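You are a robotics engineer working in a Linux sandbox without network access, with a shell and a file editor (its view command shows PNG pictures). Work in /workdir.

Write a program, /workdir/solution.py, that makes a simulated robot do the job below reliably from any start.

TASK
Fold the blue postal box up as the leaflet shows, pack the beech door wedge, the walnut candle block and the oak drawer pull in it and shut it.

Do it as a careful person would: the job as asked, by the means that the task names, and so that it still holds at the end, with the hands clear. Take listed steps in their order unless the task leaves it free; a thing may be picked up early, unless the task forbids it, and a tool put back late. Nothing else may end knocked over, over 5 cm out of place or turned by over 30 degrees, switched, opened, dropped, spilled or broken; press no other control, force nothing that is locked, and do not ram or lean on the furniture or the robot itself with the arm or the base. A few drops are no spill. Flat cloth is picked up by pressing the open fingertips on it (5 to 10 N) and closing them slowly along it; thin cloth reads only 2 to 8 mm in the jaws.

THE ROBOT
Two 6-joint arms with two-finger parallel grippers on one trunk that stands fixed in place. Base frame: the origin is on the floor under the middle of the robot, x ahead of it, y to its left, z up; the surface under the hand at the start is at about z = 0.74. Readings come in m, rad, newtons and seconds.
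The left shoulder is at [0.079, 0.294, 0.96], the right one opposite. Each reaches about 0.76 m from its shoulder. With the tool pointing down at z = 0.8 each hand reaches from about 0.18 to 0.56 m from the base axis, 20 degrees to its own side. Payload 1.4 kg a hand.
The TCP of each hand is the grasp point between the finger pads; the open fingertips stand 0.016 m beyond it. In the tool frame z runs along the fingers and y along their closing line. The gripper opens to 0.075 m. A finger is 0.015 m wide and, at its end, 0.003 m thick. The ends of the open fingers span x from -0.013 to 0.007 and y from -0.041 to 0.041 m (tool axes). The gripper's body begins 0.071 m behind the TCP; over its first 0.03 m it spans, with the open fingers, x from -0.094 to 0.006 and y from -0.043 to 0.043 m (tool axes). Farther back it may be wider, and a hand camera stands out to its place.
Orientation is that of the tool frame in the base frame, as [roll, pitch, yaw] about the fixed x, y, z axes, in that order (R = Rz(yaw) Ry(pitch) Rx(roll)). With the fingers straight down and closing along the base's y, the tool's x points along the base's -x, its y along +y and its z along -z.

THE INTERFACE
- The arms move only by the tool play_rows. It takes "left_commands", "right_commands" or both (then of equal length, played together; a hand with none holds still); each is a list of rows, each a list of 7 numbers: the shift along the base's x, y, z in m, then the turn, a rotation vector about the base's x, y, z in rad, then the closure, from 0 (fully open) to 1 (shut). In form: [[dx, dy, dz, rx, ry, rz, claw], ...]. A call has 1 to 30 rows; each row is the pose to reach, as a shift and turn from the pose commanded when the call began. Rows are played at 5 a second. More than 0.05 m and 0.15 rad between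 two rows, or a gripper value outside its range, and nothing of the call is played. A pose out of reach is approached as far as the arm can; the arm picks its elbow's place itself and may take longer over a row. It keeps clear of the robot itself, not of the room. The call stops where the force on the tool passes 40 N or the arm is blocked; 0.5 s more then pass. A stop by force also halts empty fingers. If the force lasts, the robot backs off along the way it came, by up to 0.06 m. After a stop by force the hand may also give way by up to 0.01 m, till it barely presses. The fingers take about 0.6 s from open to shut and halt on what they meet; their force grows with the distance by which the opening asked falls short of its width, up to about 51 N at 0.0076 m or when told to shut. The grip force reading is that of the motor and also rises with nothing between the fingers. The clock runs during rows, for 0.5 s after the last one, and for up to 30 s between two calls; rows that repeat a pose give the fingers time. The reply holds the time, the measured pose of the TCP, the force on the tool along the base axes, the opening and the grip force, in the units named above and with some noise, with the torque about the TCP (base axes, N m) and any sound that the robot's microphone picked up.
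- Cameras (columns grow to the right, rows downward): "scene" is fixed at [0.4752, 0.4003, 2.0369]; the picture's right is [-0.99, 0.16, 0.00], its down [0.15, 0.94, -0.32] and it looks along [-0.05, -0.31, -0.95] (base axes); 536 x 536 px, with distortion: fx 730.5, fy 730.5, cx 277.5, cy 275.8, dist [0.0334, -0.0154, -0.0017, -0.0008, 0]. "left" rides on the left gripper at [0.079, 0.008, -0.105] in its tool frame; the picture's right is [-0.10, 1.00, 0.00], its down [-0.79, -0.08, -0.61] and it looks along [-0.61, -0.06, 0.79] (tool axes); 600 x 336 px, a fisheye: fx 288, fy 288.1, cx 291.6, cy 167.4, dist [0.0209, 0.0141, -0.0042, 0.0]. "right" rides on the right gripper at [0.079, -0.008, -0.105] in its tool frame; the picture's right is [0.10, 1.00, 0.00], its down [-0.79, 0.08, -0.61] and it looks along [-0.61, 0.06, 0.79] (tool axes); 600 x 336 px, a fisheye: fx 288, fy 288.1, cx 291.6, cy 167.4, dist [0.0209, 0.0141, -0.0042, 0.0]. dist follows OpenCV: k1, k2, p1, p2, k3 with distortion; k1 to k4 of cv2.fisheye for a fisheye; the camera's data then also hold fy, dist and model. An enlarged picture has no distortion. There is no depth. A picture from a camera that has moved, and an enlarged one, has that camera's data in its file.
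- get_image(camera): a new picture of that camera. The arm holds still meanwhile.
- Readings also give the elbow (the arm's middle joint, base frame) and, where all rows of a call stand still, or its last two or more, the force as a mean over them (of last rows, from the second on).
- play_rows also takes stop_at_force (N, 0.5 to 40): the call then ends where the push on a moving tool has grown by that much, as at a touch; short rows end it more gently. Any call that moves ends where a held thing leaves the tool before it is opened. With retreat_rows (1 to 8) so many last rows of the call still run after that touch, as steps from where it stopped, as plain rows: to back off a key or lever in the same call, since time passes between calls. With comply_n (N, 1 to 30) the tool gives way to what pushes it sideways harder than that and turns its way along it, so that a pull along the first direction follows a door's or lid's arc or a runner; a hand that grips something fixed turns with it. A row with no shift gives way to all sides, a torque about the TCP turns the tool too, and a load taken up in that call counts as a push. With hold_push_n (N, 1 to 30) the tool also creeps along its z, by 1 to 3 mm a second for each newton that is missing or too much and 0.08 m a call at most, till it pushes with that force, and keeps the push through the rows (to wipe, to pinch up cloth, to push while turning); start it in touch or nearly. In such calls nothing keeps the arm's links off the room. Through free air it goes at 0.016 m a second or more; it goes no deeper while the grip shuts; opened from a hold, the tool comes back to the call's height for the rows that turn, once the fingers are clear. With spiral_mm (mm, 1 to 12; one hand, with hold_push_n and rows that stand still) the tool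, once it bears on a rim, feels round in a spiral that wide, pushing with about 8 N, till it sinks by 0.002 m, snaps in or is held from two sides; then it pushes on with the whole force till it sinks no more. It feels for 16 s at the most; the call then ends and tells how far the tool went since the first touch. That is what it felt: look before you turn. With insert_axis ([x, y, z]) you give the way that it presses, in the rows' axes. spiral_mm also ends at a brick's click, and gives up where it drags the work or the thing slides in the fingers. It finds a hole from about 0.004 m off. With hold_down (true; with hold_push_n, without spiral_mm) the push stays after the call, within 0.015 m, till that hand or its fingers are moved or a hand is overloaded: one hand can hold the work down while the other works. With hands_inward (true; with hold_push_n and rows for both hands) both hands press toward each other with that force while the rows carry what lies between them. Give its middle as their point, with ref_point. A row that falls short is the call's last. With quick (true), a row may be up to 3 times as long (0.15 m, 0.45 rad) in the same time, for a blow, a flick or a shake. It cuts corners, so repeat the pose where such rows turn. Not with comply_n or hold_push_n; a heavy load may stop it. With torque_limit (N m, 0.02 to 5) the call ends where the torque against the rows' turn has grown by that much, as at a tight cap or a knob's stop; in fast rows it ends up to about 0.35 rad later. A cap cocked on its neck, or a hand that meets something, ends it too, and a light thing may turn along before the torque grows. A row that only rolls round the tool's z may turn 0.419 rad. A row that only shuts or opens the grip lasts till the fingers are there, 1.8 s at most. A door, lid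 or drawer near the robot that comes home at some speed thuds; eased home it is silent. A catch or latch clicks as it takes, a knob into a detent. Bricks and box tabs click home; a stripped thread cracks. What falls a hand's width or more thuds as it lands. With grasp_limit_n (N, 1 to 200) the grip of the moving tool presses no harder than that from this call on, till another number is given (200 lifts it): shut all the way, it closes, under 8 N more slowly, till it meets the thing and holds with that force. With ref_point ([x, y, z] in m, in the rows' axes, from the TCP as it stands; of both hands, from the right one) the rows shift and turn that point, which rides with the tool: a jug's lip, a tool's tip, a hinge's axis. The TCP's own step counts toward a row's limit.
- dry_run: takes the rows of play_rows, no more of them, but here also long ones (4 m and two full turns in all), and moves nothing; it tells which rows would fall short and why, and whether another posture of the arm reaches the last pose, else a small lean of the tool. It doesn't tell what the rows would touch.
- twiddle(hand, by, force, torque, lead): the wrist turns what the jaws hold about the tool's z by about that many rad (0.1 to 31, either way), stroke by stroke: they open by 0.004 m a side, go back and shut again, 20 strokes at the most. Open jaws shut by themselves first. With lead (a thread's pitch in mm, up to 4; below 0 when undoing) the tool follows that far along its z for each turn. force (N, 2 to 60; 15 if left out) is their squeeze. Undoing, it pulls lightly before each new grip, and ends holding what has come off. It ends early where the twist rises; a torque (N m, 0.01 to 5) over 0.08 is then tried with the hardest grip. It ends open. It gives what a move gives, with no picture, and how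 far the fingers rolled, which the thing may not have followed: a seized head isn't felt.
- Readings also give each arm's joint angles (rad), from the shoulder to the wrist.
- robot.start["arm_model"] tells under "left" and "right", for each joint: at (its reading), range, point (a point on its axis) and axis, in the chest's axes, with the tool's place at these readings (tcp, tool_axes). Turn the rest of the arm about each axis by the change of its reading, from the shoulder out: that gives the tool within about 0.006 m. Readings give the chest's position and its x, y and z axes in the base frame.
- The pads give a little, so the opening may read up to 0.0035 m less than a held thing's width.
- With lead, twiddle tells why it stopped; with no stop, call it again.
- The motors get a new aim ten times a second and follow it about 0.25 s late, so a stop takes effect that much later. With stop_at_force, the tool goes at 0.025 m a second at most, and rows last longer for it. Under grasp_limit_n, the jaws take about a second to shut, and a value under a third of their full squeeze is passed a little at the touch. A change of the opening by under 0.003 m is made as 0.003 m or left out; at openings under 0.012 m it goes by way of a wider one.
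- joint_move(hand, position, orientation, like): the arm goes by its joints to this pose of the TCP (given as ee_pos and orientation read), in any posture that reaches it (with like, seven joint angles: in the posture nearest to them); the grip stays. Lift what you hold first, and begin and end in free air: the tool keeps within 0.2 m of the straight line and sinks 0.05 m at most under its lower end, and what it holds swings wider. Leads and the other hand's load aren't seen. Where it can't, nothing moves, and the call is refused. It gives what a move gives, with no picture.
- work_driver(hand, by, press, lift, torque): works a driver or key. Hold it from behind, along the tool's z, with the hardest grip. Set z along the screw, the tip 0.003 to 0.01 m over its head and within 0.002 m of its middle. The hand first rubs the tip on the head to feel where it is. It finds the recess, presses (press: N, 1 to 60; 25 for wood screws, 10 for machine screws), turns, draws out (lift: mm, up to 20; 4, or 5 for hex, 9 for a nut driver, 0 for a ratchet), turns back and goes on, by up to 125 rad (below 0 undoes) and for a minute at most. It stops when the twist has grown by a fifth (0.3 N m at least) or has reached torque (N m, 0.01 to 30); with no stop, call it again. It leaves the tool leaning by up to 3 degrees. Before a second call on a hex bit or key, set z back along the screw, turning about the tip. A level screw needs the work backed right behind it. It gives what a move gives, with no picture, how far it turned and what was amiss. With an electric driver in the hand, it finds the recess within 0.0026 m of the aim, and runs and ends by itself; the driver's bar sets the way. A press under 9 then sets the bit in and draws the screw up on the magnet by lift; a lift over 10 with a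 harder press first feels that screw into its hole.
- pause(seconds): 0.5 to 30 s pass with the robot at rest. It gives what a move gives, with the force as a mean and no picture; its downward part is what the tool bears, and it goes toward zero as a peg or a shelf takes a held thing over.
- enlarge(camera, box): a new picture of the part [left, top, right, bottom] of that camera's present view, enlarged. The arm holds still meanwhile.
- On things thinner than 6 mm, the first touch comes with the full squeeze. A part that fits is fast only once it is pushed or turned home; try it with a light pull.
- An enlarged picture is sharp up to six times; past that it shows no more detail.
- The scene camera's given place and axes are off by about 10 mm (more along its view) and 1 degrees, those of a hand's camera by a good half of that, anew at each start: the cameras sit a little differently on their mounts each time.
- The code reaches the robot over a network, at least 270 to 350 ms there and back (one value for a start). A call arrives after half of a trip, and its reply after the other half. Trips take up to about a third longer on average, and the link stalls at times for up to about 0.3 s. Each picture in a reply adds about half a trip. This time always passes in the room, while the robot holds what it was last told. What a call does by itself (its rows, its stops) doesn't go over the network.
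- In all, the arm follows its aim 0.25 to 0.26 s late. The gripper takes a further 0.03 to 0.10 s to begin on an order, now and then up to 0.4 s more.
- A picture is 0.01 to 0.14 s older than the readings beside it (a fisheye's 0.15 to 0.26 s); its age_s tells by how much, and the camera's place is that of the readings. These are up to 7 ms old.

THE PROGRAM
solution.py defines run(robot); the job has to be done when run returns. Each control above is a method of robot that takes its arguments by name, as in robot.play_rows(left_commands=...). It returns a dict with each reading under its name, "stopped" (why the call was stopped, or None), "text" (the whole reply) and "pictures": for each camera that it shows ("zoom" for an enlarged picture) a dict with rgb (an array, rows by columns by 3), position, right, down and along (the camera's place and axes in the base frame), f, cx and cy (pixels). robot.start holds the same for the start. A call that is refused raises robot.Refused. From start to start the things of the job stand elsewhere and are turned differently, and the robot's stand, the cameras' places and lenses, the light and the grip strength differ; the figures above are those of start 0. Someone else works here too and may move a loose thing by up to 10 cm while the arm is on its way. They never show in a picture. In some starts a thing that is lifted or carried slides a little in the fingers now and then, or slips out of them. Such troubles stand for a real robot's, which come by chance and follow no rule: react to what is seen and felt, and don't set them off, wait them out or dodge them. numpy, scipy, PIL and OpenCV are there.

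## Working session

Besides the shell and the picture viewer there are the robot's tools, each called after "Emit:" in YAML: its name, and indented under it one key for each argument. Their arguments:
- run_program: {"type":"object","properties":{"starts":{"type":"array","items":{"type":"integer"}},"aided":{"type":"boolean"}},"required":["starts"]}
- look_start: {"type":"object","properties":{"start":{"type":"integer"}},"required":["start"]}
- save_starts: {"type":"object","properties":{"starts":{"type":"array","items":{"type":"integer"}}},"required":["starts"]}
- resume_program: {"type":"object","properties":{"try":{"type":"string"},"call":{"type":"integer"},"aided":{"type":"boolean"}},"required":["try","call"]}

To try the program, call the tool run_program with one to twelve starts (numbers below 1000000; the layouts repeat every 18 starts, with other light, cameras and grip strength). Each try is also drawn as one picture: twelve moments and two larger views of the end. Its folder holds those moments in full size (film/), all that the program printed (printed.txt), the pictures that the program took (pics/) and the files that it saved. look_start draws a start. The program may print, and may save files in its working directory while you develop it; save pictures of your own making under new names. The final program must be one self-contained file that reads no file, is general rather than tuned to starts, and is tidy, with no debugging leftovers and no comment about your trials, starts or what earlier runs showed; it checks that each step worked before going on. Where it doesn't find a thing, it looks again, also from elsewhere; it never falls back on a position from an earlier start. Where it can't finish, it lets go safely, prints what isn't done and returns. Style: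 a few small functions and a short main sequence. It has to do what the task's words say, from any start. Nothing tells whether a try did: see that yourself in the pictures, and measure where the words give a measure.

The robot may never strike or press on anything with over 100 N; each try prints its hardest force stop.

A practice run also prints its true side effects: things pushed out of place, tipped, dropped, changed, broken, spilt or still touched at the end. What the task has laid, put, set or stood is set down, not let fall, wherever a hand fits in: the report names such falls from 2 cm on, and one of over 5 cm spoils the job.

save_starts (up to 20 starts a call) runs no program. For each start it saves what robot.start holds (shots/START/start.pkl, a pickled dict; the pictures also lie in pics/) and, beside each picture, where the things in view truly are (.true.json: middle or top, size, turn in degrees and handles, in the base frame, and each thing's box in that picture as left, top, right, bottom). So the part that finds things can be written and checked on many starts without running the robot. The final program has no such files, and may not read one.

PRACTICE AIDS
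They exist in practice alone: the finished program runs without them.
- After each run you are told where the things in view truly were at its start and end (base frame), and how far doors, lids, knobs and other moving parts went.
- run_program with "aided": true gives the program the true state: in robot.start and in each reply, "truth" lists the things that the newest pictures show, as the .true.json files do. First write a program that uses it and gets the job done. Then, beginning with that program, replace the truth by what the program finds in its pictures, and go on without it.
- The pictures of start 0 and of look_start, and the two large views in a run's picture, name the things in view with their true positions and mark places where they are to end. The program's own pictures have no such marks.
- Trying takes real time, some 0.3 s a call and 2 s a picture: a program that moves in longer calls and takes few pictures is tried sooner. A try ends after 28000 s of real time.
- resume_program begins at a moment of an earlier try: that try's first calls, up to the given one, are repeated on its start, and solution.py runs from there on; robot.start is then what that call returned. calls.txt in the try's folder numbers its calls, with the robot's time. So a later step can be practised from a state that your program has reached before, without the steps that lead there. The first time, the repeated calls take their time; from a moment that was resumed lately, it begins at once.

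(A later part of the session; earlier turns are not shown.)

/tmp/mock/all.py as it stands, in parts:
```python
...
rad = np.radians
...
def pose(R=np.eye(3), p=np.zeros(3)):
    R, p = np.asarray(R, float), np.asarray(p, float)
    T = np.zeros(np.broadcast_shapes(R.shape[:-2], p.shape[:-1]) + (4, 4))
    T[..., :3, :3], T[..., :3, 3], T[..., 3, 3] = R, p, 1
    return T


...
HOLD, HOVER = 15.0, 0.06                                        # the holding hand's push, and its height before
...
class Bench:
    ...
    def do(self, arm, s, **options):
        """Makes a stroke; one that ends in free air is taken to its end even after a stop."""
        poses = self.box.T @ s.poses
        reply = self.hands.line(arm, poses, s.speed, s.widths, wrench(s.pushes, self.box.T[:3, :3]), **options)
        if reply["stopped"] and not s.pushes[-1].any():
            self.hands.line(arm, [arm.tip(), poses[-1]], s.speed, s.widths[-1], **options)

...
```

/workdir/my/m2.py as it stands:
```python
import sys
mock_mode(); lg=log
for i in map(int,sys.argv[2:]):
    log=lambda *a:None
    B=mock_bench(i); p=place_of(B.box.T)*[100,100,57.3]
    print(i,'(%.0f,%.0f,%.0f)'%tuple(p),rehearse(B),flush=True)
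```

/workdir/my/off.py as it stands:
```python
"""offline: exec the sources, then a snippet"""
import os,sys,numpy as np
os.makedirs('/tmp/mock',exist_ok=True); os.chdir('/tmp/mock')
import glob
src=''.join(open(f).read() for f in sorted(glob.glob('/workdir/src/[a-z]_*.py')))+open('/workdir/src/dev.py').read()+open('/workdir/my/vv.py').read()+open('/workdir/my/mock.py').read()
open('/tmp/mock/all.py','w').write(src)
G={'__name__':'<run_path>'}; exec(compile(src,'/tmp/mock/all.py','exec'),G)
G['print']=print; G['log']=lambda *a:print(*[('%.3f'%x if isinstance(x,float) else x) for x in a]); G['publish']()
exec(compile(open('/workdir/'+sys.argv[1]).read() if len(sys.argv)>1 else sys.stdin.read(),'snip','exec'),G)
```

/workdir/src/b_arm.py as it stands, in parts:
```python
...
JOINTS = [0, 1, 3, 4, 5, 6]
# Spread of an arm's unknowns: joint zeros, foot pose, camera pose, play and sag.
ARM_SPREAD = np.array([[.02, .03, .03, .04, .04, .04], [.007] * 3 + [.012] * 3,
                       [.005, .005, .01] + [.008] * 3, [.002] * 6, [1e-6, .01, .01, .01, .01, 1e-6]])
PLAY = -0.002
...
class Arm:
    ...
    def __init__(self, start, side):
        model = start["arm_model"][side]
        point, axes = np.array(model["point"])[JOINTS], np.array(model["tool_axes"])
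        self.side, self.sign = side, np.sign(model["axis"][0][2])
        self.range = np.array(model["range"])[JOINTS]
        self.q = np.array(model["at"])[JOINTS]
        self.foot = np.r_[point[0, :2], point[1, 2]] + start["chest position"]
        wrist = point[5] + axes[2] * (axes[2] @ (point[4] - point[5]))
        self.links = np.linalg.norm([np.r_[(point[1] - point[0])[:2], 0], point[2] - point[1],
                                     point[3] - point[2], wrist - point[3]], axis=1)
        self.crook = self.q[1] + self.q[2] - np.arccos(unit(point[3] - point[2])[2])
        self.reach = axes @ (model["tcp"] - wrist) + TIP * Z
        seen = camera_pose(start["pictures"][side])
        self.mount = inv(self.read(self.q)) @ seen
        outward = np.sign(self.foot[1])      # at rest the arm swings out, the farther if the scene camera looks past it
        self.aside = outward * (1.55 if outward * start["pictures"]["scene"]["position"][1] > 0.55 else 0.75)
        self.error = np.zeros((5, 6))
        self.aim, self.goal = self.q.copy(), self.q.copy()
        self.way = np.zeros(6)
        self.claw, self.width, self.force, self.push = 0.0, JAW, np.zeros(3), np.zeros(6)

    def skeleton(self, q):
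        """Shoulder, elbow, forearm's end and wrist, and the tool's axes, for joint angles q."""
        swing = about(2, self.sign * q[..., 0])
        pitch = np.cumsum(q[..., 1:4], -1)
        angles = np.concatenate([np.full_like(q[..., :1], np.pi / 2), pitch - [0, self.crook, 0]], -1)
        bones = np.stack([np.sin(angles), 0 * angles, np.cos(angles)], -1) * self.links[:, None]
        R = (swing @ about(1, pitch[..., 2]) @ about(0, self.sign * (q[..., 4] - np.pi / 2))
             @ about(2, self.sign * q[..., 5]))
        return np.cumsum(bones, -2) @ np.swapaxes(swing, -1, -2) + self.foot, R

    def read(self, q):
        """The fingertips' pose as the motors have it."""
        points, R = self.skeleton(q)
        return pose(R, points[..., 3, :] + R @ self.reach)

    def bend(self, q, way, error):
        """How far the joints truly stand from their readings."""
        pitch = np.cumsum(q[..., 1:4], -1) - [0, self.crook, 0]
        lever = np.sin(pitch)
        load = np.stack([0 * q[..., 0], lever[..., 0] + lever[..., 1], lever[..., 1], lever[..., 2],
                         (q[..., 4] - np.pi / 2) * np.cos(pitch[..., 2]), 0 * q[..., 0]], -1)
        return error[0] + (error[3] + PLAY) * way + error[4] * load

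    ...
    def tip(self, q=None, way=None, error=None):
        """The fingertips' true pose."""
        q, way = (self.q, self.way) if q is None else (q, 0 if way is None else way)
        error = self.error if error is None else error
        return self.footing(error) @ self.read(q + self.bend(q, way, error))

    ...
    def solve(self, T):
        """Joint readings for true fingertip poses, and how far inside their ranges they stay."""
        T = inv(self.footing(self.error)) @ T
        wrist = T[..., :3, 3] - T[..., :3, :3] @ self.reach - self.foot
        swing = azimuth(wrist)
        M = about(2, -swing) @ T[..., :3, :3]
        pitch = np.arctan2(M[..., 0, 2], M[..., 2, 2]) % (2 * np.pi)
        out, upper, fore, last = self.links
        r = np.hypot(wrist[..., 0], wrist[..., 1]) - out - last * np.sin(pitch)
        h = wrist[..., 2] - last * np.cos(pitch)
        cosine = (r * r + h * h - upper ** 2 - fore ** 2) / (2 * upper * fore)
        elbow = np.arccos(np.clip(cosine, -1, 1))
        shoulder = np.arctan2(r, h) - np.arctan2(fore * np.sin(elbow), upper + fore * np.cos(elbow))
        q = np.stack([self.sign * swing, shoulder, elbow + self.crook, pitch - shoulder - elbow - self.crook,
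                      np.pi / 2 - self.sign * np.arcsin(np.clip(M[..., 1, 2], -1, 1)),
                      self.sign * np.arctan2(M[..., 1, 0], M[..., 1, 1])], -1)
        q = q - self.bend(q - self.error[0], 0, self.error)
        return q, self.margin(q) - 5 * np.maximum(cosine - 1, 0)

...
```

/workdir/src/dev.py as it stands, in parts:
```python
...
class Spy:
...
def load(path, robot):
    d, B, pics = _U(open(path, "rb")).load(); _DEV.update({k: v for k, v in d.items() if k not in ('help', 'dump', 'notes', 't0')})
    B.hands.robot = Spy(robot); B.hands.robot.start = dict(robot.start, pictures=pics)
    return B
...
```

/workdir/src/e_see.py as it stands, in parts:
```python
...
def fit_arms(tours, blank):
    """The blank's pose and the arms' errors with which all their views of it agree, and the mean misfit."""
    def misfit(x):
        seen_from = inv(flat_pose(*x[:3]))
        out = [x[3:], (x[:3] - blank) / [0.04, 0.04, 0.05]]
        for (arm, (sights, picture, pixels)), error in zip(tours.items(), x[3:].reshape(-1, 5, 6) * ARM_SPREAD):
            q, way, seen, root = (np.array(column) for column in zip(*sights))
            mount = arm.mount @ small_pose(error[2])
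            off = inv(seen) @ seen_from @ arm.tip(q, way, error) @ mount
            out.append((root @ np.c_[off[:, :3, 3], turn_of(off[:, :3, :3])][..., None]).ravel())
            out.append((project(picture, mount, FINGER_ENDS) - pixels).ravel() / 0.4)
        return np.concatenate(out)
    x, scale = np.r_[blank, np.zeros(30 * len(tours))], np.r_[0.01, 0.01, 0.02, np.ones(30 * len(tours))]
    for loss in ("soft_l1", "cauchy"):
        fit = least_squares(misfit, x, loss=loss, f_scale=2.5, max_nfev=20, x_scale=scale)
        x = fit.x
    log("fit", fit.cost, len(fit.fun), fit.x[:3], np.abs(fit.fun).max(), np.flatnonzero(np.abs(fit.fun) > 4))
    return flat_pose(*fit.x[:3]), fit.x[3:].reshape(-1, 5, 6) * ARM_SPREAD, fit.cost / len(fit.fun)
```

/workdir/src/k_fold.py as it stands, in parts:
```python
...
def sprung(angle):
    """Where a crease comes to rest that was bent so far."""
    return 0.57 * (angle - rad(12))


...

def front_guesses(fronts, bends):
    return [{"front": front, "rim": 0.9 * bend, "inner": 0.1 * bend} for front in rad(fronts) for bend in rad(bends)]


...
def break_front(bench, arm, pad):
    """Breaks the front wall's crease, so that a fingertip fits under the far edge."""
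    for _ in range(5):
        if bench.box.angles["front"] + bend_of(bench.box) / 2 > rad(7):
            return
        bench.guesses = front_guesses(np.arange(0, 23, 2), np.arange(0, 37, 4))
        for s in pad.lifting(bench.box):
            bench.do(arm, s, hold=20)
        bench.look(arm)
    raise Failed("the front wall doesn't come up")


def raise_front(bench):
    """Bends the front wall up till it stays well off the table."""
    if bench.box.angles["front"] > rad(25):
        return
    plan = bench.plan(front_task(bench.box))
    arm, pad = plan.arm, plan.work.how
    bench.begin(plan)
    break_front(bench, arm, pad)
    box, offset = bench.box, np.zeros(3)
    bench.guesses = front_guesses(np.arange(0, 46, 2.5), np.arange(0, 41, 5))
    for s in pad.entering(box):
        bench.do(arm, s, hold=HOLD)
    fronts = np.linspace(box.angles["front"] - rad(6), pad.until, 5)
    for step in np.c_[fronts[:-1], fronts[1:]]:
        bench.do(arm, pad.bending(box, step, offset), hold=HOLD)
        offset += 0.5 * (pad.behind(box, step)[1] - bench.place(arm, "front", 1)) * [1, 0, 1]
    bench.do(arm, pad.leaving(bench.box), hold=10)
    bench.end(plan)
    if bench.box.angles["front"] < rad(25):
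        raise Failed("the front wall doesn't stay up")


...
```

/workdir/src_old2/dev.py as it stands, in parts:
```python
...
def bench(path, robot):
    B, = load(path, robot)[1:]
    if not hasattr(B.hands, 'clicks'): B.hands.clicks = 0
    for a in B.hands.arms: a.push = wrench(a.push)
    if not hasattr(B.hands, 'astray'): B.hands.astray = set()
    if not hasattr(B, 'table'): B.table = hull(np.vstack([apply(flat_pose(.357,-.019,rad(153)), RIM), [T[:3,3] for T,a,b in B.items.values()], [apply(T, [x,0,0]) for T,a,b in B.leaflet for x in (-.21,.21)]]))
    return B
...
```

```bash
cd /workdir; python3 - <<'E'
p='src/b_arm.py'; s=open(p).read()
s=s.replace("camera pose, play and sag.","camera pose, play, sag and the links' lengths.")
s=s.replace("[1e-6, .01, .01, .01, .01, 1e-6]])","[0, .01, .01, .01, .01, 0], [.001, .003, .003, .001, 0, 0]])")
s=s.replace("self.error = np.zeros((5, 6))","self.error = 0 * ARM_SPREAD")
s=s.replace("def skeleton(self, q):","def skeleton(self, q, longer=0):")
s=s.replace("* self.links[:, None]","* (self.links + longer)[:, None]")
s=s.replace("def read(self, q):","def read(self, q, longer=0):")
s=s.replace('''        points, R = self.skeleton(q)
        return pose(R, points''','''        points, R = self.skeleton(q, longer)
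        return pose(R, points''')
s=s.replace("self.read(q + self.bend(q, way, error))","self.read(q + self.bend(q, way, error), error[5, :4])")
s=s.replace("out, upper, fore, last = self.links","out, upper, fore, last = self.links + self.error[5, :4]")
open(p,'w').write(s)
p='src/e_see.py'; s=open(p).read()
s=s.replace("x[3:].reshape(-1, 5, 6) * ARM_SPREAD","x[3:].reshape(-1, 6, 6) * ARM_SPREAD")
s=s.replace("np.zeros(30 * len(tours))], np.r_[0.01, 0.01, 0.02, np.ones(30 * len(tours))]","np.zeros(36 * len(tours))], np.r_[0.01, 0.01, 0.02, np.ones(36 * len(tours))]")
open(p,'w').write(s)
p='src/dev.py'; s=open(p).read()
s=s.replace('''    B.hands.robot = Spy(robot); B.hands.robot.start''','''    for a in B.hands.arms: a.error = np.vstack([a.error, np.zeros((6 - len(a.error), 6))])
    B.hands.robot = Spy(robot); B.hands.robot.start''')
open(p,'w').write(s)
E
grep -n "5, 6" src/*.py my/mock.py; cat my/mock.py | head -70; time python3 my/off.py my/m2.py 0 1 2 3 4 5 6 7 8 > /tmp/m_a.txt 2>&1 & 
cd /workdir; python3 my/off.py my/m2.py 9 10 11 12 13 14 15 16 17 > /tmp/m_b.txt 2>&1; wait; cat /tmp/m_a.txt /tmp/m_b.txt | cut -c1-330
```

```text
src/b_arm.py:5:JOINTS = [0, 1, 3, 4, 5, 6]
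src/k_fold.py:217:    return Task(works, family("front"), [{"front": angle} for angle in rad([45, 60, 80])])
class MockRobot:
    Refused=KeyError
    def __init__(s,start={}): s.start=start; s.t=0; s.n=0; s.H=None
    def rep(s): s.n+=1; return dict(stopped=None,text='',pictures={'zoom':None,'left':None,'right':None,'scene':None},t=s.t)
    def play_rows(s,**k):
        r=s.rep()
        for a in s.H.arms:
            rows=k.get(a.side+'_commands')
            if rows is None: continue
            rows=np.array(rows); assert len(rows)<=30 and np.isfinite(rows).all()
            d=np.diff(np.vstack([np.zeros(7),rows]),axis=0); assert np.linalg.norm(d[:,:3],axis=1).max()<.05
            T=a.read(a.aim)@pose(p=[0,0,-.018]); T=pose(turn(rows[-1,3:6])@T[:3,:3],T[:3,3]+rows[-1,:3])@pose(p=[0,0,.018])
            r.update({a.side+'_joint angles':np.insert(a.goal+(a.error[3]+PLAY)*-a.way,2,0),a.side+'_grip_width':max(.075*(1-rows[-1,6]),.025*s.__dict__.get('holding',0)),a.side+'_force':[0,0,0]}); n=len(rows)
        s.t+=n*.2+.85; r['t']=s.t
        return r
    def pause(s,seconds): s.t+=seconds; return s.rep()
    def __getattr__(s,n): return lambda **k:s.rep()
def mock_mode():
    def look(B,arm=None):
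        a=B.box.angles; B.guesses=[]
        for n in a:
            if n[:4]=='wing' and a[n]>rad(80): a[n]=rad(98)
        if a['inner']>1: B.hands.clicks=2; a.update(ROLLED)
        if a['lid']>1: a.update(SHUT)
        return 0
    Bench.look=look; Bench.hand_view=lambda *a:None; Bench.scene_view=lambda *a:None; _DEV['notes']=False
    globals().update(refit=lambda B,name,*a:True, holds_item=lambda arm:True, keep=lambda *a:None)
def ck(run,name):
    R=MockRobot(); B=load(glob.glob('/workdir/runs/%03d_*'%run)[0]+'/ck_%s.pkl'%name,R); R.H=B.hands; return B
def mock_bench(i,park=True):
    s=start(i); R=MockRobot(s); B=Bench(R); R.H=B.hands; b,it=truth(i); B.margin=0
    v=scene_view(i) or View(s['pictures']['scene'],camera_pose(s['pictures']['scene']))
    B.box=Box(flat_pose(*b)); B.leaflet=find_leaflet(v); B.items={n:flat_pose(*p) for n,p in it.items()}
    feet = apply(B.leaflet[0][0] @ inv(LEAFLET_FACE), [[x, y, 0] for x in (-0.21, 0.21) for y in (0, 0.15)])
    known = np.vstack([apply(B.box.T, 0.8 * B.box.corners()), feet, *(apply(T, item_corners(name)) for name, T in B.items.items())])
    B.table = find_table(v, known); B.v=v; B.known=hull(known)
    if park: B.stand_by()
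    return B
def rehearse(B,first=1,last=8,verbose=False):
    out=[]; t0=time.time(); old=log
    def lg(*a):
        if verbose: old(*a)
        if a[0]=='STEP': out.append('|')
        if a[0]=='plan' and a[1]!=['floor']: out.append('%.0f'%(a[2]*1e3))
        if a[0]=='SLIDE from': out.append('S(%.0f,%.0f,%.0f)'%tuple(a[3]*[100,100,1]))
        if a[0]=='carry': out.append('%s%.0f'%(a[1][0],a[2]*1e3))
        if a[0]=='draw': out.append('D%.0f'%(a[3]*1e3))
        if a[0]=='route' and a[3]>.003: out.append('r%.0f'%(a[3]*1e3))
        if a[0]=='FAILED': out.append('FAILED')
    globals().update(log=lg, print=lambda *a: out.append('!'+str(a[0])[:20]))
    try: steps(B,first,last)
    finally: globals().update(log=old, print=_print)
    R=getattr(B.hands.robot,'r',B.hands.robot) if isinstance(B.hands.robot,Spy) else B.hands.robot
    return ' '.join(out)+' t=%.0f calls=%d cpu=%.0f'%(R.t,R.n,time.time()-t0)
0 (32,-5,152) | 19 -2 S(38,0,176) 19 | 19 16 2 S(42,0,164) 19 18 | 18 !the front wall doesn 18 !the front wall doesn 18 !the front wall doesn 18 !the front wall doesn FAILED t=560 calls=182 cpu=5
1 (38,-14,101) | 20 20 | 2 S(42,-3,41) 19 16 3 S(38,-12,17) 11 18 | 18 !the front wall doesn 18 !the front wall doesn 19 !the front wall doesn 18 !the front wall doesn FAILED t=570 calls=183 cpu=12
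2 (46,-3,140) | 17 -3 S(44,-3,140) 16 | 19 18 4 S(42,-3,176) 19 -1000 S(44,0,-172) 14 | 18 !the front wall doesn 18 !the front wall doesn 18 !the front wall doesn 18 !the front wall doesn FAILED t=569 calls=188 cpu=4
3 (44,-1,124) | 19 11 | 17 17 2 S(42,-3,172) 19 -1000 S(40,-3,-176) 12 | 18 !the front wall doesn 18 !the front wall doesn 18 !the front wall doesn 18 !the front wall doesn FAILED t=562 calls=182 cpu=4
4 (36,22,-168) | 10 -3 S(42,9,-180) 17 | 19 15 -0 S(44,6,168) 17 -1000 S(42,12,156) 14 | 17 !the front wall doesn 18 !the front wall doesn 18 !the front wall doesn 18 !the front wall doesn FAILED t=575 calls=188 cpu=4
5 (33,19,178) | 9 -4 S(38,9,178) 20 | 19 8 5 S(40,3,178) 15 -9 S(42,3,166) 17 | 18 !the front wall doesn 18 !the front wall doesn 18 !the front wall doesn 18 !the front wall doesn FAILED t=574 calls=188 cpu=4
6 (36,-2,153) | 19 -2 S(42,3,153) 15 | 19 18 4 -1000 S(38,3,141) 15 -6 S(36,0,165) 18 | 18 !the front wall doesn 17 !the front wall doesn 17 !the front wall doesn 17 !the front wall doesn FAILED t=613 calls=196 cpu=7
7 (40,-18,156) | 19 15 | 18 7 -1000 S(48,-18,180) 16 -1000 S(44,-18,-168) 18 | 15 !the front wall doesn 14 !the front wall doesn 14 !the front wall doesn 15 !the front wall doesn FAILED t=565 calls=182 cpu=4
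8 (38,-20,119) | 19 20 | 0 12 0 S(34,-15,155) 16 15 -1000 S(36,-9,95) 4 18 | 3 S(38,-6,71) 13 !the front wall doesn 13 !the front wall doesn 13 !the front wall doesn 13 !the front wall doesn FAILED t=647 calls=204 cpu=6
9 (36,-18,-146) | 2 S(38,-15,-170) 13 3 S(36,-18,178) 11 | 20 4 S(40,-18,-170) 11 2 S(42,-15,-170) 16 -0 S(42,-12,-158) 17 | -7 S(42,-15,-170) 13 !the front wall doesn 13 !the front wall doesn 13 !the front wall doesn 13 !the front wall doesn FAILED t=615 calls=205 cpu=8
10 (39,-12,150) | 19 18 | 18 5 S(34,-12,162) 17 -1000 S(44,-15,114) 15 -9 S(44,-3,54) 15 | 14 !the front wall doesn 14 !the front wall doesn 14 !the front wall doesn 14 !the front wall doesn FAILED t=584 calls=188 cpu=6
11 (44,-8,125) | 19 12 | 16 15 3 S(42,-9,161) 13 -1000 S(38,-21,-175) 13 | 13 !the front wall doesn 14 !the front wall doesn 14 !the front wall doesn 13 !the front wall doesn FAILED t=562 calls=182 cpu=5
12 (52,-25,163) | 12 -1000 S(42,-15,163) 10 | 19 2 S(46,-12,163) 14 -11 S(48,-15,175) 15 -1000 S(44,-27,163) 6 | -57 S(44,-21,175) 13 !the front wall doesn 13 !the front wall doesn 14 !the front wall doesn 13 !the front wall doesn FAILED t=608 calls=200 cpu=6
13 (35,-13,121) | 19 20 | 14 0 S(40,-3,61) 16 3 S(42,-3,49) 17 3 S(38,-9,25) 11 | 18 !the front wall doesn 18 !the front wall doesn 18 !the front wall doesn 18 !the front wall doesn FAILED t=578 calls=189 cpu=9
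14 (35,-13,130) | 19 20 | 11 -0 S(38,-9,94) 4 -2 S(34,-9,82) 10 12 -1000 S(38,-12,118) 17 | 6 S(36,-9,94) 14 !the front wall doesn 14 !the front wall doesn 14 !the front wall doesn 14 !the front wall doesn FAILED t=630 calls=203 cpu=8
15 (39,-14,162) | 19 15 | 19 14 -1000 S(40,-3,138) 10 -1000 S(32,-12,174) 7 | 12 !the front wall doesn 12 !the front wall doesn 12 !the front wall doesn 11 !the front wall doesn FAILED t=555 calls=182 cpu=7
16 (42,-12,143) | 19 17 | 16 4 S(42,-9,167) 19 -1000 S(42,-6,155) 17 -1000 S(38,-24,179) 11 | 12 !the front wall doesn 12 !the front wall doesn 12 !the front wall doesn 12 !the front wall doesn FAILED t=580 calls=188 cpu=5
17 (34,-17,138) | 19 -1 S(42,-12,174) 19 | 19 11 -6 S(44,-6,150) 16 -1000 S(30,-24,-174) 11 | 5 S(36,-18,174) 15 !the front wall doesn 15 !the front wall doesn 15 !the front wall doesn 14 !the front wall doesn FAILED t=590 calls=194 cpu=7
real	0m54.646s
user	0m51.508s
sys	0m2.189s
```

```bash
cd /workdir; python3 - <<'E'
p='src/k_fold.py'; s=open(p).read()
s=s.replace('''def front_guesses(fronts, bends):
    return [{"front": front, "rim": 0.9 * bend, "inner": 0.1 * bend} for front in rad(fronts) for bend in rad(bends)]
''','''def expect_front(bench, likely, most):
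    """Tells the next look where the front wall may rest; its top may have been bent, too."""
    bench.box.angles["front"] = likely
    bench.guesses = [{"front": front, "rim": bend} for front in np.arange(0, most, rad(2.2)) for bend in rad(np.arange(0, 41, 4))]
''')
s=s.replace('''        bench.guesses = front_guesses(np.arange(0, 23, 2), np.arange(0, 37, 4))
''','''        expect_front(bench, rad(10), rad(24))
''')
s=s.replace('''    box, offset = bench.box, np.zeros(3)
    bench.guesses = front_guesses(np.arange(0, 46, 2.5), np.arange(0, 41, 5))
''','''    box, offset = bench.box, np.zeros(3)
    fronts = np.linspace(box.angles["front"] - rad(6), pad.until, 5)
    expect_front(bench, sprung(pad.until), rad(46))
''')
s=s.replace('''        bench.do(arm, s, hold=HOLD)
    fronts = np.linspace(box.angles["front"] - rad(6), pad.until, 5)
''','''        bench.do(arm, s, hold=HOLD)
''')
open(p,'w').write(s)
E
sed -i 's/last=8,verbose/last=10,verbose/' my/mock.py
cat > my/mock_all.sh <<'E'
#!/bin/bash
cd /workdir; python3 my/off.py my/m2.py 0 1 2 3 4 5 6 7 8 > /tmp/m_a.txt 2>&1 &
python3 my/off.py my/m2.py 9 10 11 12 13 14 15 16 17 > /tmp/m_b.txt 2>&1; wait; cat /tmp/m_a.txt /tmp/m_b.txt | sed -E "${1:-s/x/x/}" | cut -c1-330
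E
chmod +x my/mock_all.sh; my/mock_all.sh 's/^([0-9]+) [^|]*\|[^|]*\|[^|]*\|/\1/'
```

```text
0 18 | 6 S(40,3,176) 17 | 20 11 10 | 6 | o2 | b3 | w10 | 19 t=663 calls=216 cpu=7
1 18 | 15 | 14 -10 S(42,-15,17) 15 5 S(38,-18,5) 11 | -1000 S(34,-9,-7) 10 | o9 | b-6 S(38,-6,-7) b1 | w-4 | 18 t=725 calls=236 cpu=17
2 18 | 17 | 19 13 -1000 S(42,0,164) 17 | -3 S(44,0,176) 16 | o-103 D12 o9 | b-55 D16 b9 | w-45 D9 w10 | 19 t=744 calls=241 cpu=21
3 18 | 12 | 20 2 S(44,0,-176) 14 -9 S(42,0,160) 18 | -8 S(44,0,172) 15 | o9 | b-19 D24 b5 | w2 | 18 t=715 calls=232 cpu=12
4 17 | 17 | 1 S(46,12,156) 14 -1000 S(50,15,-180) 12 -2 S(46,18,-180) 14 | -1000 S(46,6,-180) 15 | o9 | b9 | w10 | 19 t=729 calls=240 cpu=8
5 18 | 18 | -1000 S(46,15,178) 14 -4 S(44,21,178) 12 -1000 S(40,18,166) 13 | -1000 S(42,3,178) 16 | o9 | b9 | w10 | 18 t=728 calls=240 cpu=10
6 18 | 17 | 10 10 -13 S(42,3,165) 14 | -7 S(38,0,165) -0 | o9 | b-1 | w-18 D10 w8 | 17 t=749 calls=241 cpu=21
7 15 | 11 | 17 16 -1000 S(36,-3,180) 9 | 9 | o9 | b-15 D17 b9 | w8 | 18 t=692 calls=221 cpu=11
8 3 S(38,-6,71) 13 | 8 | -1000 S(46,-3,131) 12 18 -9 S(48,-3,155) 14 | -11 S(40,-12,167) 13 | o9 | b3 | w9 | 17 t=780 calls=251 cpu=11
9 -7 S(42,-15,-170) 13 | 2 S(42,-15,178) 17 | 20 -4 S(42,-12,166) 9 -14 S(42,-9,-170) 13 | 16 | o9 | b7 | w5 | 16 t=763 calls=252 cpu=13
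10 14 | 12 | -1000 S(44,-15,30) 15 -3 S(46,-18,30) 15 -11 S(46,-21,18) 11 | -66 S(38,-24,-30) 7 | o-5 S(38,-12,-6) o8 | b-8 S(36,-6,18) b10 | w-45 D11 w10 | 14 t=789 calls=257 cpu=21
11 13 | 11 | 2 S(44,-6,161) 13 5 S(48,-3,161) 14 14 | -1 S(50,0,173) 16 | o-62 D15 o3 | b-105 D-3 b-7 D6 b-9 S(40,-12,161) b10 | w-6 D21 w5 | 18 t=774 calls=250 cpu=26
12 -57 S(44,-21,175) 13 | -4 S(42,-15,175) 16 | 20 -2 S(48,-9,151) 16 2 S(48,-9,163) 11 | 14 | o5 | b-9 D10 b-10 S(52,-6,151) b-2 | w-38 D17 w5 | 13 t=785 calls=261 cpu=23
13 18 | -4 S(38,-6,25) 17 | 0 S(34,-12,13) 14 -1000 S(40,-18,13) 20 8 | -1000 S(30,-6,-11) 8 | o-18 S(32,-6,1) o-1 | b10 | w9 | 17 t=742 calls=247 cpu=17
14 6 S(36,-9,94) 14 | -13 S(36,-9,70) 13 | -1000 S(40,-21,34) 19 -13 S(42,-27,22) 17 10 | -53 S(32,-27,-26) -2 | o-10 S(34,-15,-2) o-1 | b10 | w-6 S(30,-15,-2) w4 | 17 t=813 calls=267 cpu=19
15 12 | 15 | 18 -7 S(40,0,162) 12 8 | -3 S(42,-3,174) 16 | o9 | b-207 D12 b6 | w5 | 18 t=696 calls=226 cpu=14
16 12 | -1 S(38,-18,179) 17 | 19 2 S(42,-3,167) 12 5 S(44,0,167) 13 | -3 S(46,0,179) 17 | o8 | b-7 D23 b-8 S(46,-3,155) b9 | w-22 D13 w9 | 16 t=765 calls=255 cpu=23
17 5 S(36,-18,174) 15 | 17 | 19 -2 S(44,-9,162) 11 3 S(46,-6,174) 11 | 17 | o5 | b-11 S(42,-21,-174) b-0 | w-11 D24 w8 | 6 t=743 calls=244 cpu=18
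```

```bash
cd /workdir; ls; ls src my; wc -l src/*.py; cat b.sh; ./b.sh 'auto(robot)'; python3 -c "import ast;ast.parse(open('solution.py').read())"; wc -l solution.py
```

```text
b.sh
build.sh
my
pics
runs
shots
solution.py
src
src_old
src_old2
start0
my:
O6.pkl
a.png
an1.py
an10.py
an2.py
an3.py
an4.py
an5.py
an6.py
an7.py
an8.py
an9.py
an_body.py
an_cal.py
b.png
blank.png
blank.py
cam.py
e10.py
e11.py
e12.py
e13.py
e14.py
e15.py
e16.py
e17.py
e18.py
e19.py
e2.py
e20.py
e21.py
e22.py
e23.py
e24.py
e3.py
e4.py
e5.py
e6.py
e7.py
e8.py
e9.py
ex1.py
exp1.py
fit.py
g.sh
kin.py
l.sh
lid.py
lid_old.py
m1.py
m2.py
mock.py
mock_all.sh
mont0.png
mont1.png
nip.py
nipstat.py
off.py
p.sh
pack.py
probe.py
t1.py
t_items.py
tab.py
tmp.py
top.py
top0.png
top1.png
vv.py
x.py
z.py

src:
a_base.py
b_arm.py
c_cam.py
d_box.py
dev.py
e_see.py
f_move.py
g_shape.py
h_plan.py
i_bench.py
j_setup.py
k_fold.py
l_pack.py
m_lid.py
n_main.py
   105 src/a_base.py
   149 src/b_arm.py
    60 src/c_cam.py
   108 src/d_box.py
   156 src/dev.py
   310 src/e_see.py
   161 src/f_move.py
    61 src/g_shape.py
   172 src/h_plan.py
   203 src/i_bench.py
   104 src/j_setup.py
   349 src/k_fold.py
   207 src/l_pack.py
   134 src/m_lid.py
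    38 src/n_main.py
  2317 total
#!/bin/bash
# usage: b.sh 'python statement(s) for main(robot)' [extra file]
cd /workdir; cat src/[a-z]_*.py src/dev.py $2 > solution.py; printf 'def main(robot):\n    %s\n' "$1" >> solution.py
python3 -c "
import runpy; runpy.run_path('solution.py')" && python3 -m pyflakes solution.py 2>/dev/null | grep -v "redefinition\|imported but" | head
2319 solution.py
```

```bash
cd /workdir; cat src/n_main.py src/dev.py
```

```text
# ---------------------------------------------------------------- the job

STEPS = [("finding the things", calibrate),
         ("folding the side walls up", lambda bench: fold_each(bench, ["side+", "side-"], nip_task, nip_up)),
         ("folding the ears in", lambda bench: fold_each(bench, [name for name in NAMES if kind(name) == "ear"], ear_task, fold_ear)),
         ("folding the front wall up", raise_front),
         ("rolling the inner wall in", roll_front),
         ("folding the wings and the flap up", lambda bench: fold_each(bench, ["wing+", "wing-", "flap"], nip_task, nip_up)),
         ("folding the back wall up", raise_back),
         ("packing the drawer pull", partial(pack, "oak")),
         ("packing the door wedge", partial(pack, "beech")),
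         ("packing the candle block", partial(pack, "walnut")),
         ("shutting the lid", shut_lid)]


def attempt(bench, step, tries=4):
    """Does a step; where it goes wrong, lets go, looks again and starts it over. Tells whether it got done."""
    for k in range(tries):
        try:
            if k:
                bench.let_go()
            if k and step is not calibrate:
                bench.look()
            step(bench)
            return True
        except (Failed, bench.hands.robot.Refused) as trouble:
            print(trouble)
    return False


def run(robot):
    bench = Bench(robot)
    left = list(dropwhile(lambda step: attempt(bench, step[1]), STEPS))
    with suppress(Failed, robot.Refused):
        bench.let_go()
    print("Not done: " + ", ".join(what for what, _ in left) if left else "The box is folded, packed and shut.")


# ---------------------------------------------------------------- DEV
import pickle, time, os, traceback
np.set_printoptions(precision=3, suppress=True, linewidth=220)
_DEV = dict(calls=0, t=0.0, truth={}, last=None, G=None, seen=set(), help=True, dump=True, notes=True, t0=time.time())
def log(*a):
    line = f"[{_DEV['calls']} {_DEV['t']:.0f}s] " + " ".join(f"{x:.3f}" if isinstance(x, float) else str(x) for x in a)
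    with open("log.txt", "a") as f: f.write(line + "\n")
_NAMES = {'right side':'side+','left side':'side-','right front ear':'front ear+','left front ear':'front ear-','right back ear':'back ear+','left back ear':'back ear-',
 'front wall':'front','wall top':'rim','inner wall':'inner','back wall':'back','lid':'lid','lid flap':'flap','right lid wing':'wing+','left lid wing':'wing-'}
class Spy:
    def __init__(s, robot):
        s.r = robot; s.start = robot.start; s.Refused = robot.Refused; s.note(robot.start)
    def note(s, r):
        _DEV['t'] = r.get('t', _DEV['t']); _DEV['last'] = {k: v for k, v in r.items() if k != 'pictures'}
        _DEV['seen'] = set()
        for t in r.get('truth') or []:
            n = t['name'].replace('blue postal box ', ''); n = _NAMES.get(n, n); _DEV['truth'][n] = t; _DEV['seen'].add(n)
    def __getattr__(s, n):
        def f(**k):
            try: r = getattr(s.r, n)(**k)
            except s.Refused as e: _DEV['calls'] += 1; log('REFUSED', n, e); raise
            _DEV['calls'] += 1; s.note(r)
            ex = [l for l in r['text'].split('\n') if not l.startswith(('left', 'right', 't:', 'taken', 'chest', 'stops so')) or 'short' in l]
            if any(ex) and n not in ('enlarge', 'get_image'): log('TEXT', ex)
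            if n == 'joint_move': log('joint_move', k['hand'])
            return r
        return f
def tr(*names):
    T = _DEV['truth']; b = T.get('blue postal box')
    if not b: return ''
    now = {n: round(T[n]['now']) for n in PANELS if n in T}; now['box'] = (*np.round(np.array(b['centre'][:2])*1e3).astype(int).tolist(), b['yaw'], b['tilt'])
    old = _DEV.get('told', {}) if not names else {}; _DEV['told'] = now
    return " ".join(f"{n.replace(' ear','E')}={v}{'' if n in _DEV['seen'] or n == 'box' else '?'}" for n, v in now.items() if v != old.get(n, 0))
def true_box():
    T = _DEV['truth']; b = T['blue postal box']
    ang = {n: rad(T[n]['now']) for n in PANELS if n in T}
    x0 = np.r_[b['centre'][:2], rad(b['yaw'])]
    m = Box(np.eye(4), ang); P = [np.zeros(2)]; Q = [b['centre'][:2]]
    for n in PANELS:
        if n in T and n in _DEV['seen'] and 'pivot' in T[n] and n[:4] != 'wing' and 'ear' not in n and abs(m.crease(n)[2,3]) < .003:
            P.append(m.crease(n)[:2, 3]); Q.append(T[n]['pivot'][:2])
    P = np.c_[np.array(P), np.zeros(len(P))]
    x = least_squares(lambda x: np.r_[(apply(flat_pose(*x), P)[:, :2] - Q).ravel(), (x[2]-x0[2])*.05], x0).x
    return Box(flat_pose(*x), ang)
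def true_items():
    G = np.eye(4) if _DEV['G'] is None else _DEV['G']
    return {n.split()[0]: G @ flat_pose(*t['centre'][:2], rad(t['yaw'])) for n, t in _DEV['truth'].items() if n.split()[0] in SIZES}
def keep(name, B):
    r = B.hands.robot; B.hands.robot = None
    pickle.dump((_DEV, B, {c: r.start['pictures'][c] for c in r.start['pictures']}), open(f"ck_{name}.pkl", "wb")); B.hands.robot = r
    log("CHECKPOINT", name, "call", _DEV['calls'], 'real %.0f' % (time.time() - _DEV['t0']), tr(1))
class _U(pickle.Unpickler):
    def find_class(s, m, n):
        return globals()[n] if n in globals() and isinstance(globals()[n], type) and not m.startswith(('numpy', 'scipy')) else super().find_class(m, n)
def load(path, robot):
    d, B, pics = _U(open(path, "rb")).load(); _DEV.update({k: v for k, v in d.items() if k not in ('help', 'dump', 'notes', 't0')})
    for a in B.hands.arms: a.error = np.vstack([a.error, np.zeros((6 - len(a.error), 6))])
    B.hands.robot = Spy(robot); B.hands.robot.start = dict(robot.start, pictures=pics)
    return B
def publish():
    import sys, types
    m = types.ModuleType(Arm.__module__); m.__dict__.update(globals()); sys.modules[Arm.__module__] = m
def describe(plan):
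    if plan.arm is None: return ''
    d=lambda T: "p%s cam %.0f lean %.0f to %.0f" % (np.round(T[:3,3]*1e3), np.degrees(azimuth(T[:3,0])), np.degrees(np.arccos(-T[2,2])), np.degrees(azimuth(-T[:3,2])))
    return plan.arm.side + ' ' + d(plan.work.strokes[0].poses[0]) + ('' if plan.hold is None else ' HOLD ' + d(plan.hold))
def _note(B, arm, s):
    p = apply(inv(B.box.T), arm.tip()[:3, 3])
    F = inv(B.box.T) @ arm.tip(arm.q - .12 * (arm.aim - arm.q), arm.way)
    if _DEV['notes']: log('  at', np.round(p*1e3).astype(int), 'off', np.round((p - s.poses[-1][:3, 3])*1e3).astype(int), 'flex', np.round((F[:3, 3] - s.poses[-1][:3, 3])*1e3).astype(int),
        np.round(np.degrees(turn_of(F[:3, :3] @ s.poses[-1][:3, :3].T))).astype(int), 'F', np.round(arm.force @ B.box.T[:3, :3]).astype(int), 'w%.0f' % (arm.width*1e3), tr())
_do, _both, _look, _track, _fit_item, _slide, _calibrate = Bench.do, Bench.do_both, Bench.look, track, fit_item, slide, calibrate
def do_(B, arm, s, **k):
    r = _do(B, arm, s, **k); _note(B, arm, s); return r
def both_(B, strokes):
    _both(B, strokes)
    for arm, s in strokes.items(): _note(B, arm, s)
def raw(v): return (v.picture, v.T, v.doubt)
def truth_now():
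    if 'blue postal box' not in _DEV['truth'] or _DEV['G'] is None: return None
    b = true_box(); return Box(_DEV['G'] @ b.T, b.angles)
def track(views, box, guesses):
    t = time.process_time(); r = _track(views, box, guesses)
    _DEV['tracked'] = ([raw(v) for v in views], box, guesses, r, time.process_time() - t); return r
def look_(B, arm=None):
    _DEV['seen_any'] = set(); prior = B.box
    try: moved = _look(B, arm)
    finally:
        T = truth_now(); views, box, guesses, (got, share), secs = _DEV.pop('tracked')
        if _DEV['dump']: pickle.dump((views, box, guesses, T, _DEV['seen'], got, share), open('look_%04d.pkl' % _DEV['calls'], 'wb'))
    if T is None:
        log('look share %.2f moved %.0f' % (share, moved*1e3), ' '.join('%s=%.0f' % (n.replace(' ear','E'), np.degrees(a)) for n, a in B.box.angles.items() if abs(a - _DEV.get('shown', {}).get(n, 0)) > rad(2))); _DEV['shown'] = dict(B.box.angles)
        return moved
    e = place_of(inv(T.T) @ B.box.T); bad = {n: np.degrees(B.box.angles[n] - T.angles[n]) for n in NAMES[1:] if n in _DEV['seen']}
    far = np.abs(e * [1, 1, .1]).max() > .005 or any(abs(v) > (20 if n in ('rim', 'inner') else 8) for n, v in bad.items())
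    log('LOOK' if far else 'look', 'share %.2f %.1fs moved %.0f err %.1f %.1f %.1f' % (share, secs, moved*1e3, e[0]*1e3, e[1]*1e3, np.degrees(e[2])),
        ' '.join('%s%+.0f' % (n.replace(' ear','E')+':', v) for n, v in bad.items() if abs(v) > (8 if n in ('rim', 'inner') else 2.5)), '|', tr())
    if far and _DEV['help']:
        B.box = Box(T.T, B.box.angles | {n: T.angles[n] for n in bad})
        moved = np.abs(apply(inv(prior.T) @ T.T, prior.corners()) - prior.corners()).max()
    return moved
def fit_item(views, name, middle, span, taken=()):
    r = _fit_item(views, name, middle, span, taken); T = true_items().get(name)
    if _DEV['G'] is not None and (len(views) > 1 or views[0].picture['f'] > 1000):
        if _DEV['dump']: pickle.dump(([raw(v) for v in views], name, middle, span, taken, T, r), open('item_%04d.pkl' % _DEV['calls'], 'wb'))
        if T is not None: log('   item err', name, np.round(place_of(inv(T) @ r[0]) * [1e3, 1e3, 57.3]), [(t['centre'][2], t.get('tilt')) for n, t in _DEV['truth'].items() if n.startswith(name)])
    return r
_fit_arms = fit_arms
def fit_arms(tours, blank):
    if _DEV['dump']: pickle.dump((tours, blank), open('tours_%04d.pkl' % _DEV['calls'], 'wb'))
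    return _fit_arms(tours, blank)
def slide(B, goal):
    log('SLIDE from', place_of(B.box.T) * [1, 1, 57.3], 'to', place_of(goal) * [1, 1, 57.3]); _DEV['slides'] = _DEV.get('slides', 0) + 1
    _slide(B, goal); log('slid', place_of(inv(goal) @ B.box.T) * [1e3, 1e3, 57.3])
Bench.do, Bench.do_both, Bench.look = do_, both_, look_
_print = print
def print(*a): log('PRINT', *a)
def steps(B, first, last=99):
    for k, (what, step) in list(enumerate(STEPS))[first:last + 1]:
        log('STEP', k, what)
        if not attempt(B, step): log('FAILED', what); return False
        if k == 0 and 'blue postal box' in _DEV['truth']:
            _DEV['G'] = B.box.T @ inv(true_box().T); log('G', place_of(inv(true_box().T) @ B.box.T) * [1e3, 1e3, 57.3], {n: np.round(place_of(inv(true_items().get(n, T)) @ T) * [1e3, 1e3, 57.3]) for n, T in B.items.items()})
        keep(str(k), B)
    if last > 10: B.let_go(); B.hands.picture('scene'); log('DONE', tr(1))
    return True
def auto(robot, more=99, last=99):
    import glob, re
    if robot.start['t'] < 1: return steps(Bench(Spy(robot)), 0, min(more - 1, last))
    for f in sorted(glob.glob('/workdir/runs/*/log.txt'))[::-1]:
        for t, k in re.findall(r' (\d+)s\] CHECKPOINT (\d+)', open(f).read()):
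            if abs(int(t) - robot.start['t']) < 3:
                path = f.replace('log.txt', 'ck_%s.pkl' % k); B = _U(open(path, 'rb')).load()[1]
                if all(np.abs(np.array(robot.start[a.side + '_joint angles'])[JOINTS] - a.q).max() < .01 for a in B.hands.arms):
                    B = load(path, robot); log('RESUMED', path); return steps(B, int(k) + 1, min(int(k) + more, last))
    log('no checkpoint')
def run(robot):
    publish()
    try: main(robot)
    except Exception: log(traceback.format_exc()); _print(traceback.format_exc()[-400:])
def why(arm, T, width, push, things, panels):
    q, margin = arm.solve(T); aim = q + arm.strain(q, push)
    balls, aimed = arm_balls(arm, q, width), arm_balls(arm, aim, width)
    lim = np.minimum(q - arm.range[:, 0], arm.range[:, 1] - q)
    parts = dict(joint=(np.minimum.reduce([margin, arm.margin(aim), 2.25 - q[..., 2]]) - .03) / 10, card=np.minimum(gaps(balls, panels), over_table(balls))[..., TIPS:].min(-1) + .004,
        things=gaps(balls, things).min(-1) - .008, chest=gaps(aimed, [CHEST]).min(-1) - .008, give=(0.135 - np.linalg.norm(aimed[0][..., 0, :] - balls[0][..., 0, :], axis=-1)) / 2)
    k = min(parts, key=lambda k: parts[k].min()); i = parts[k].argmin()
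    return '%s %.0f@%d%s' % (k, parts[k].min() * 1e3, i, ' j%d' % (lim[i].argmin() + 1 if lim[i].min() < .2 else 0) if k == 'joint' else '')
def whys(B, task, T=None, top=6):
    box = Box(B.box.T if T is None else T, B.box.angles); poses, widths, pushes = joined(task.works); out = []
    for arm in B.hands.arms:
        for k, w in enumerate(task.works):
            out.append((why(arm, box.T @ poses[k], widths[k], wrench(pushes[k], box.T[:3, :3]), B.things(), box.blocks(set(PANELS) - set(task.moving))), arm.side[0], k))
    return sorted(out, key=lambda o: -float(o[0].split()[1].split('@')[0]))[:top]
```

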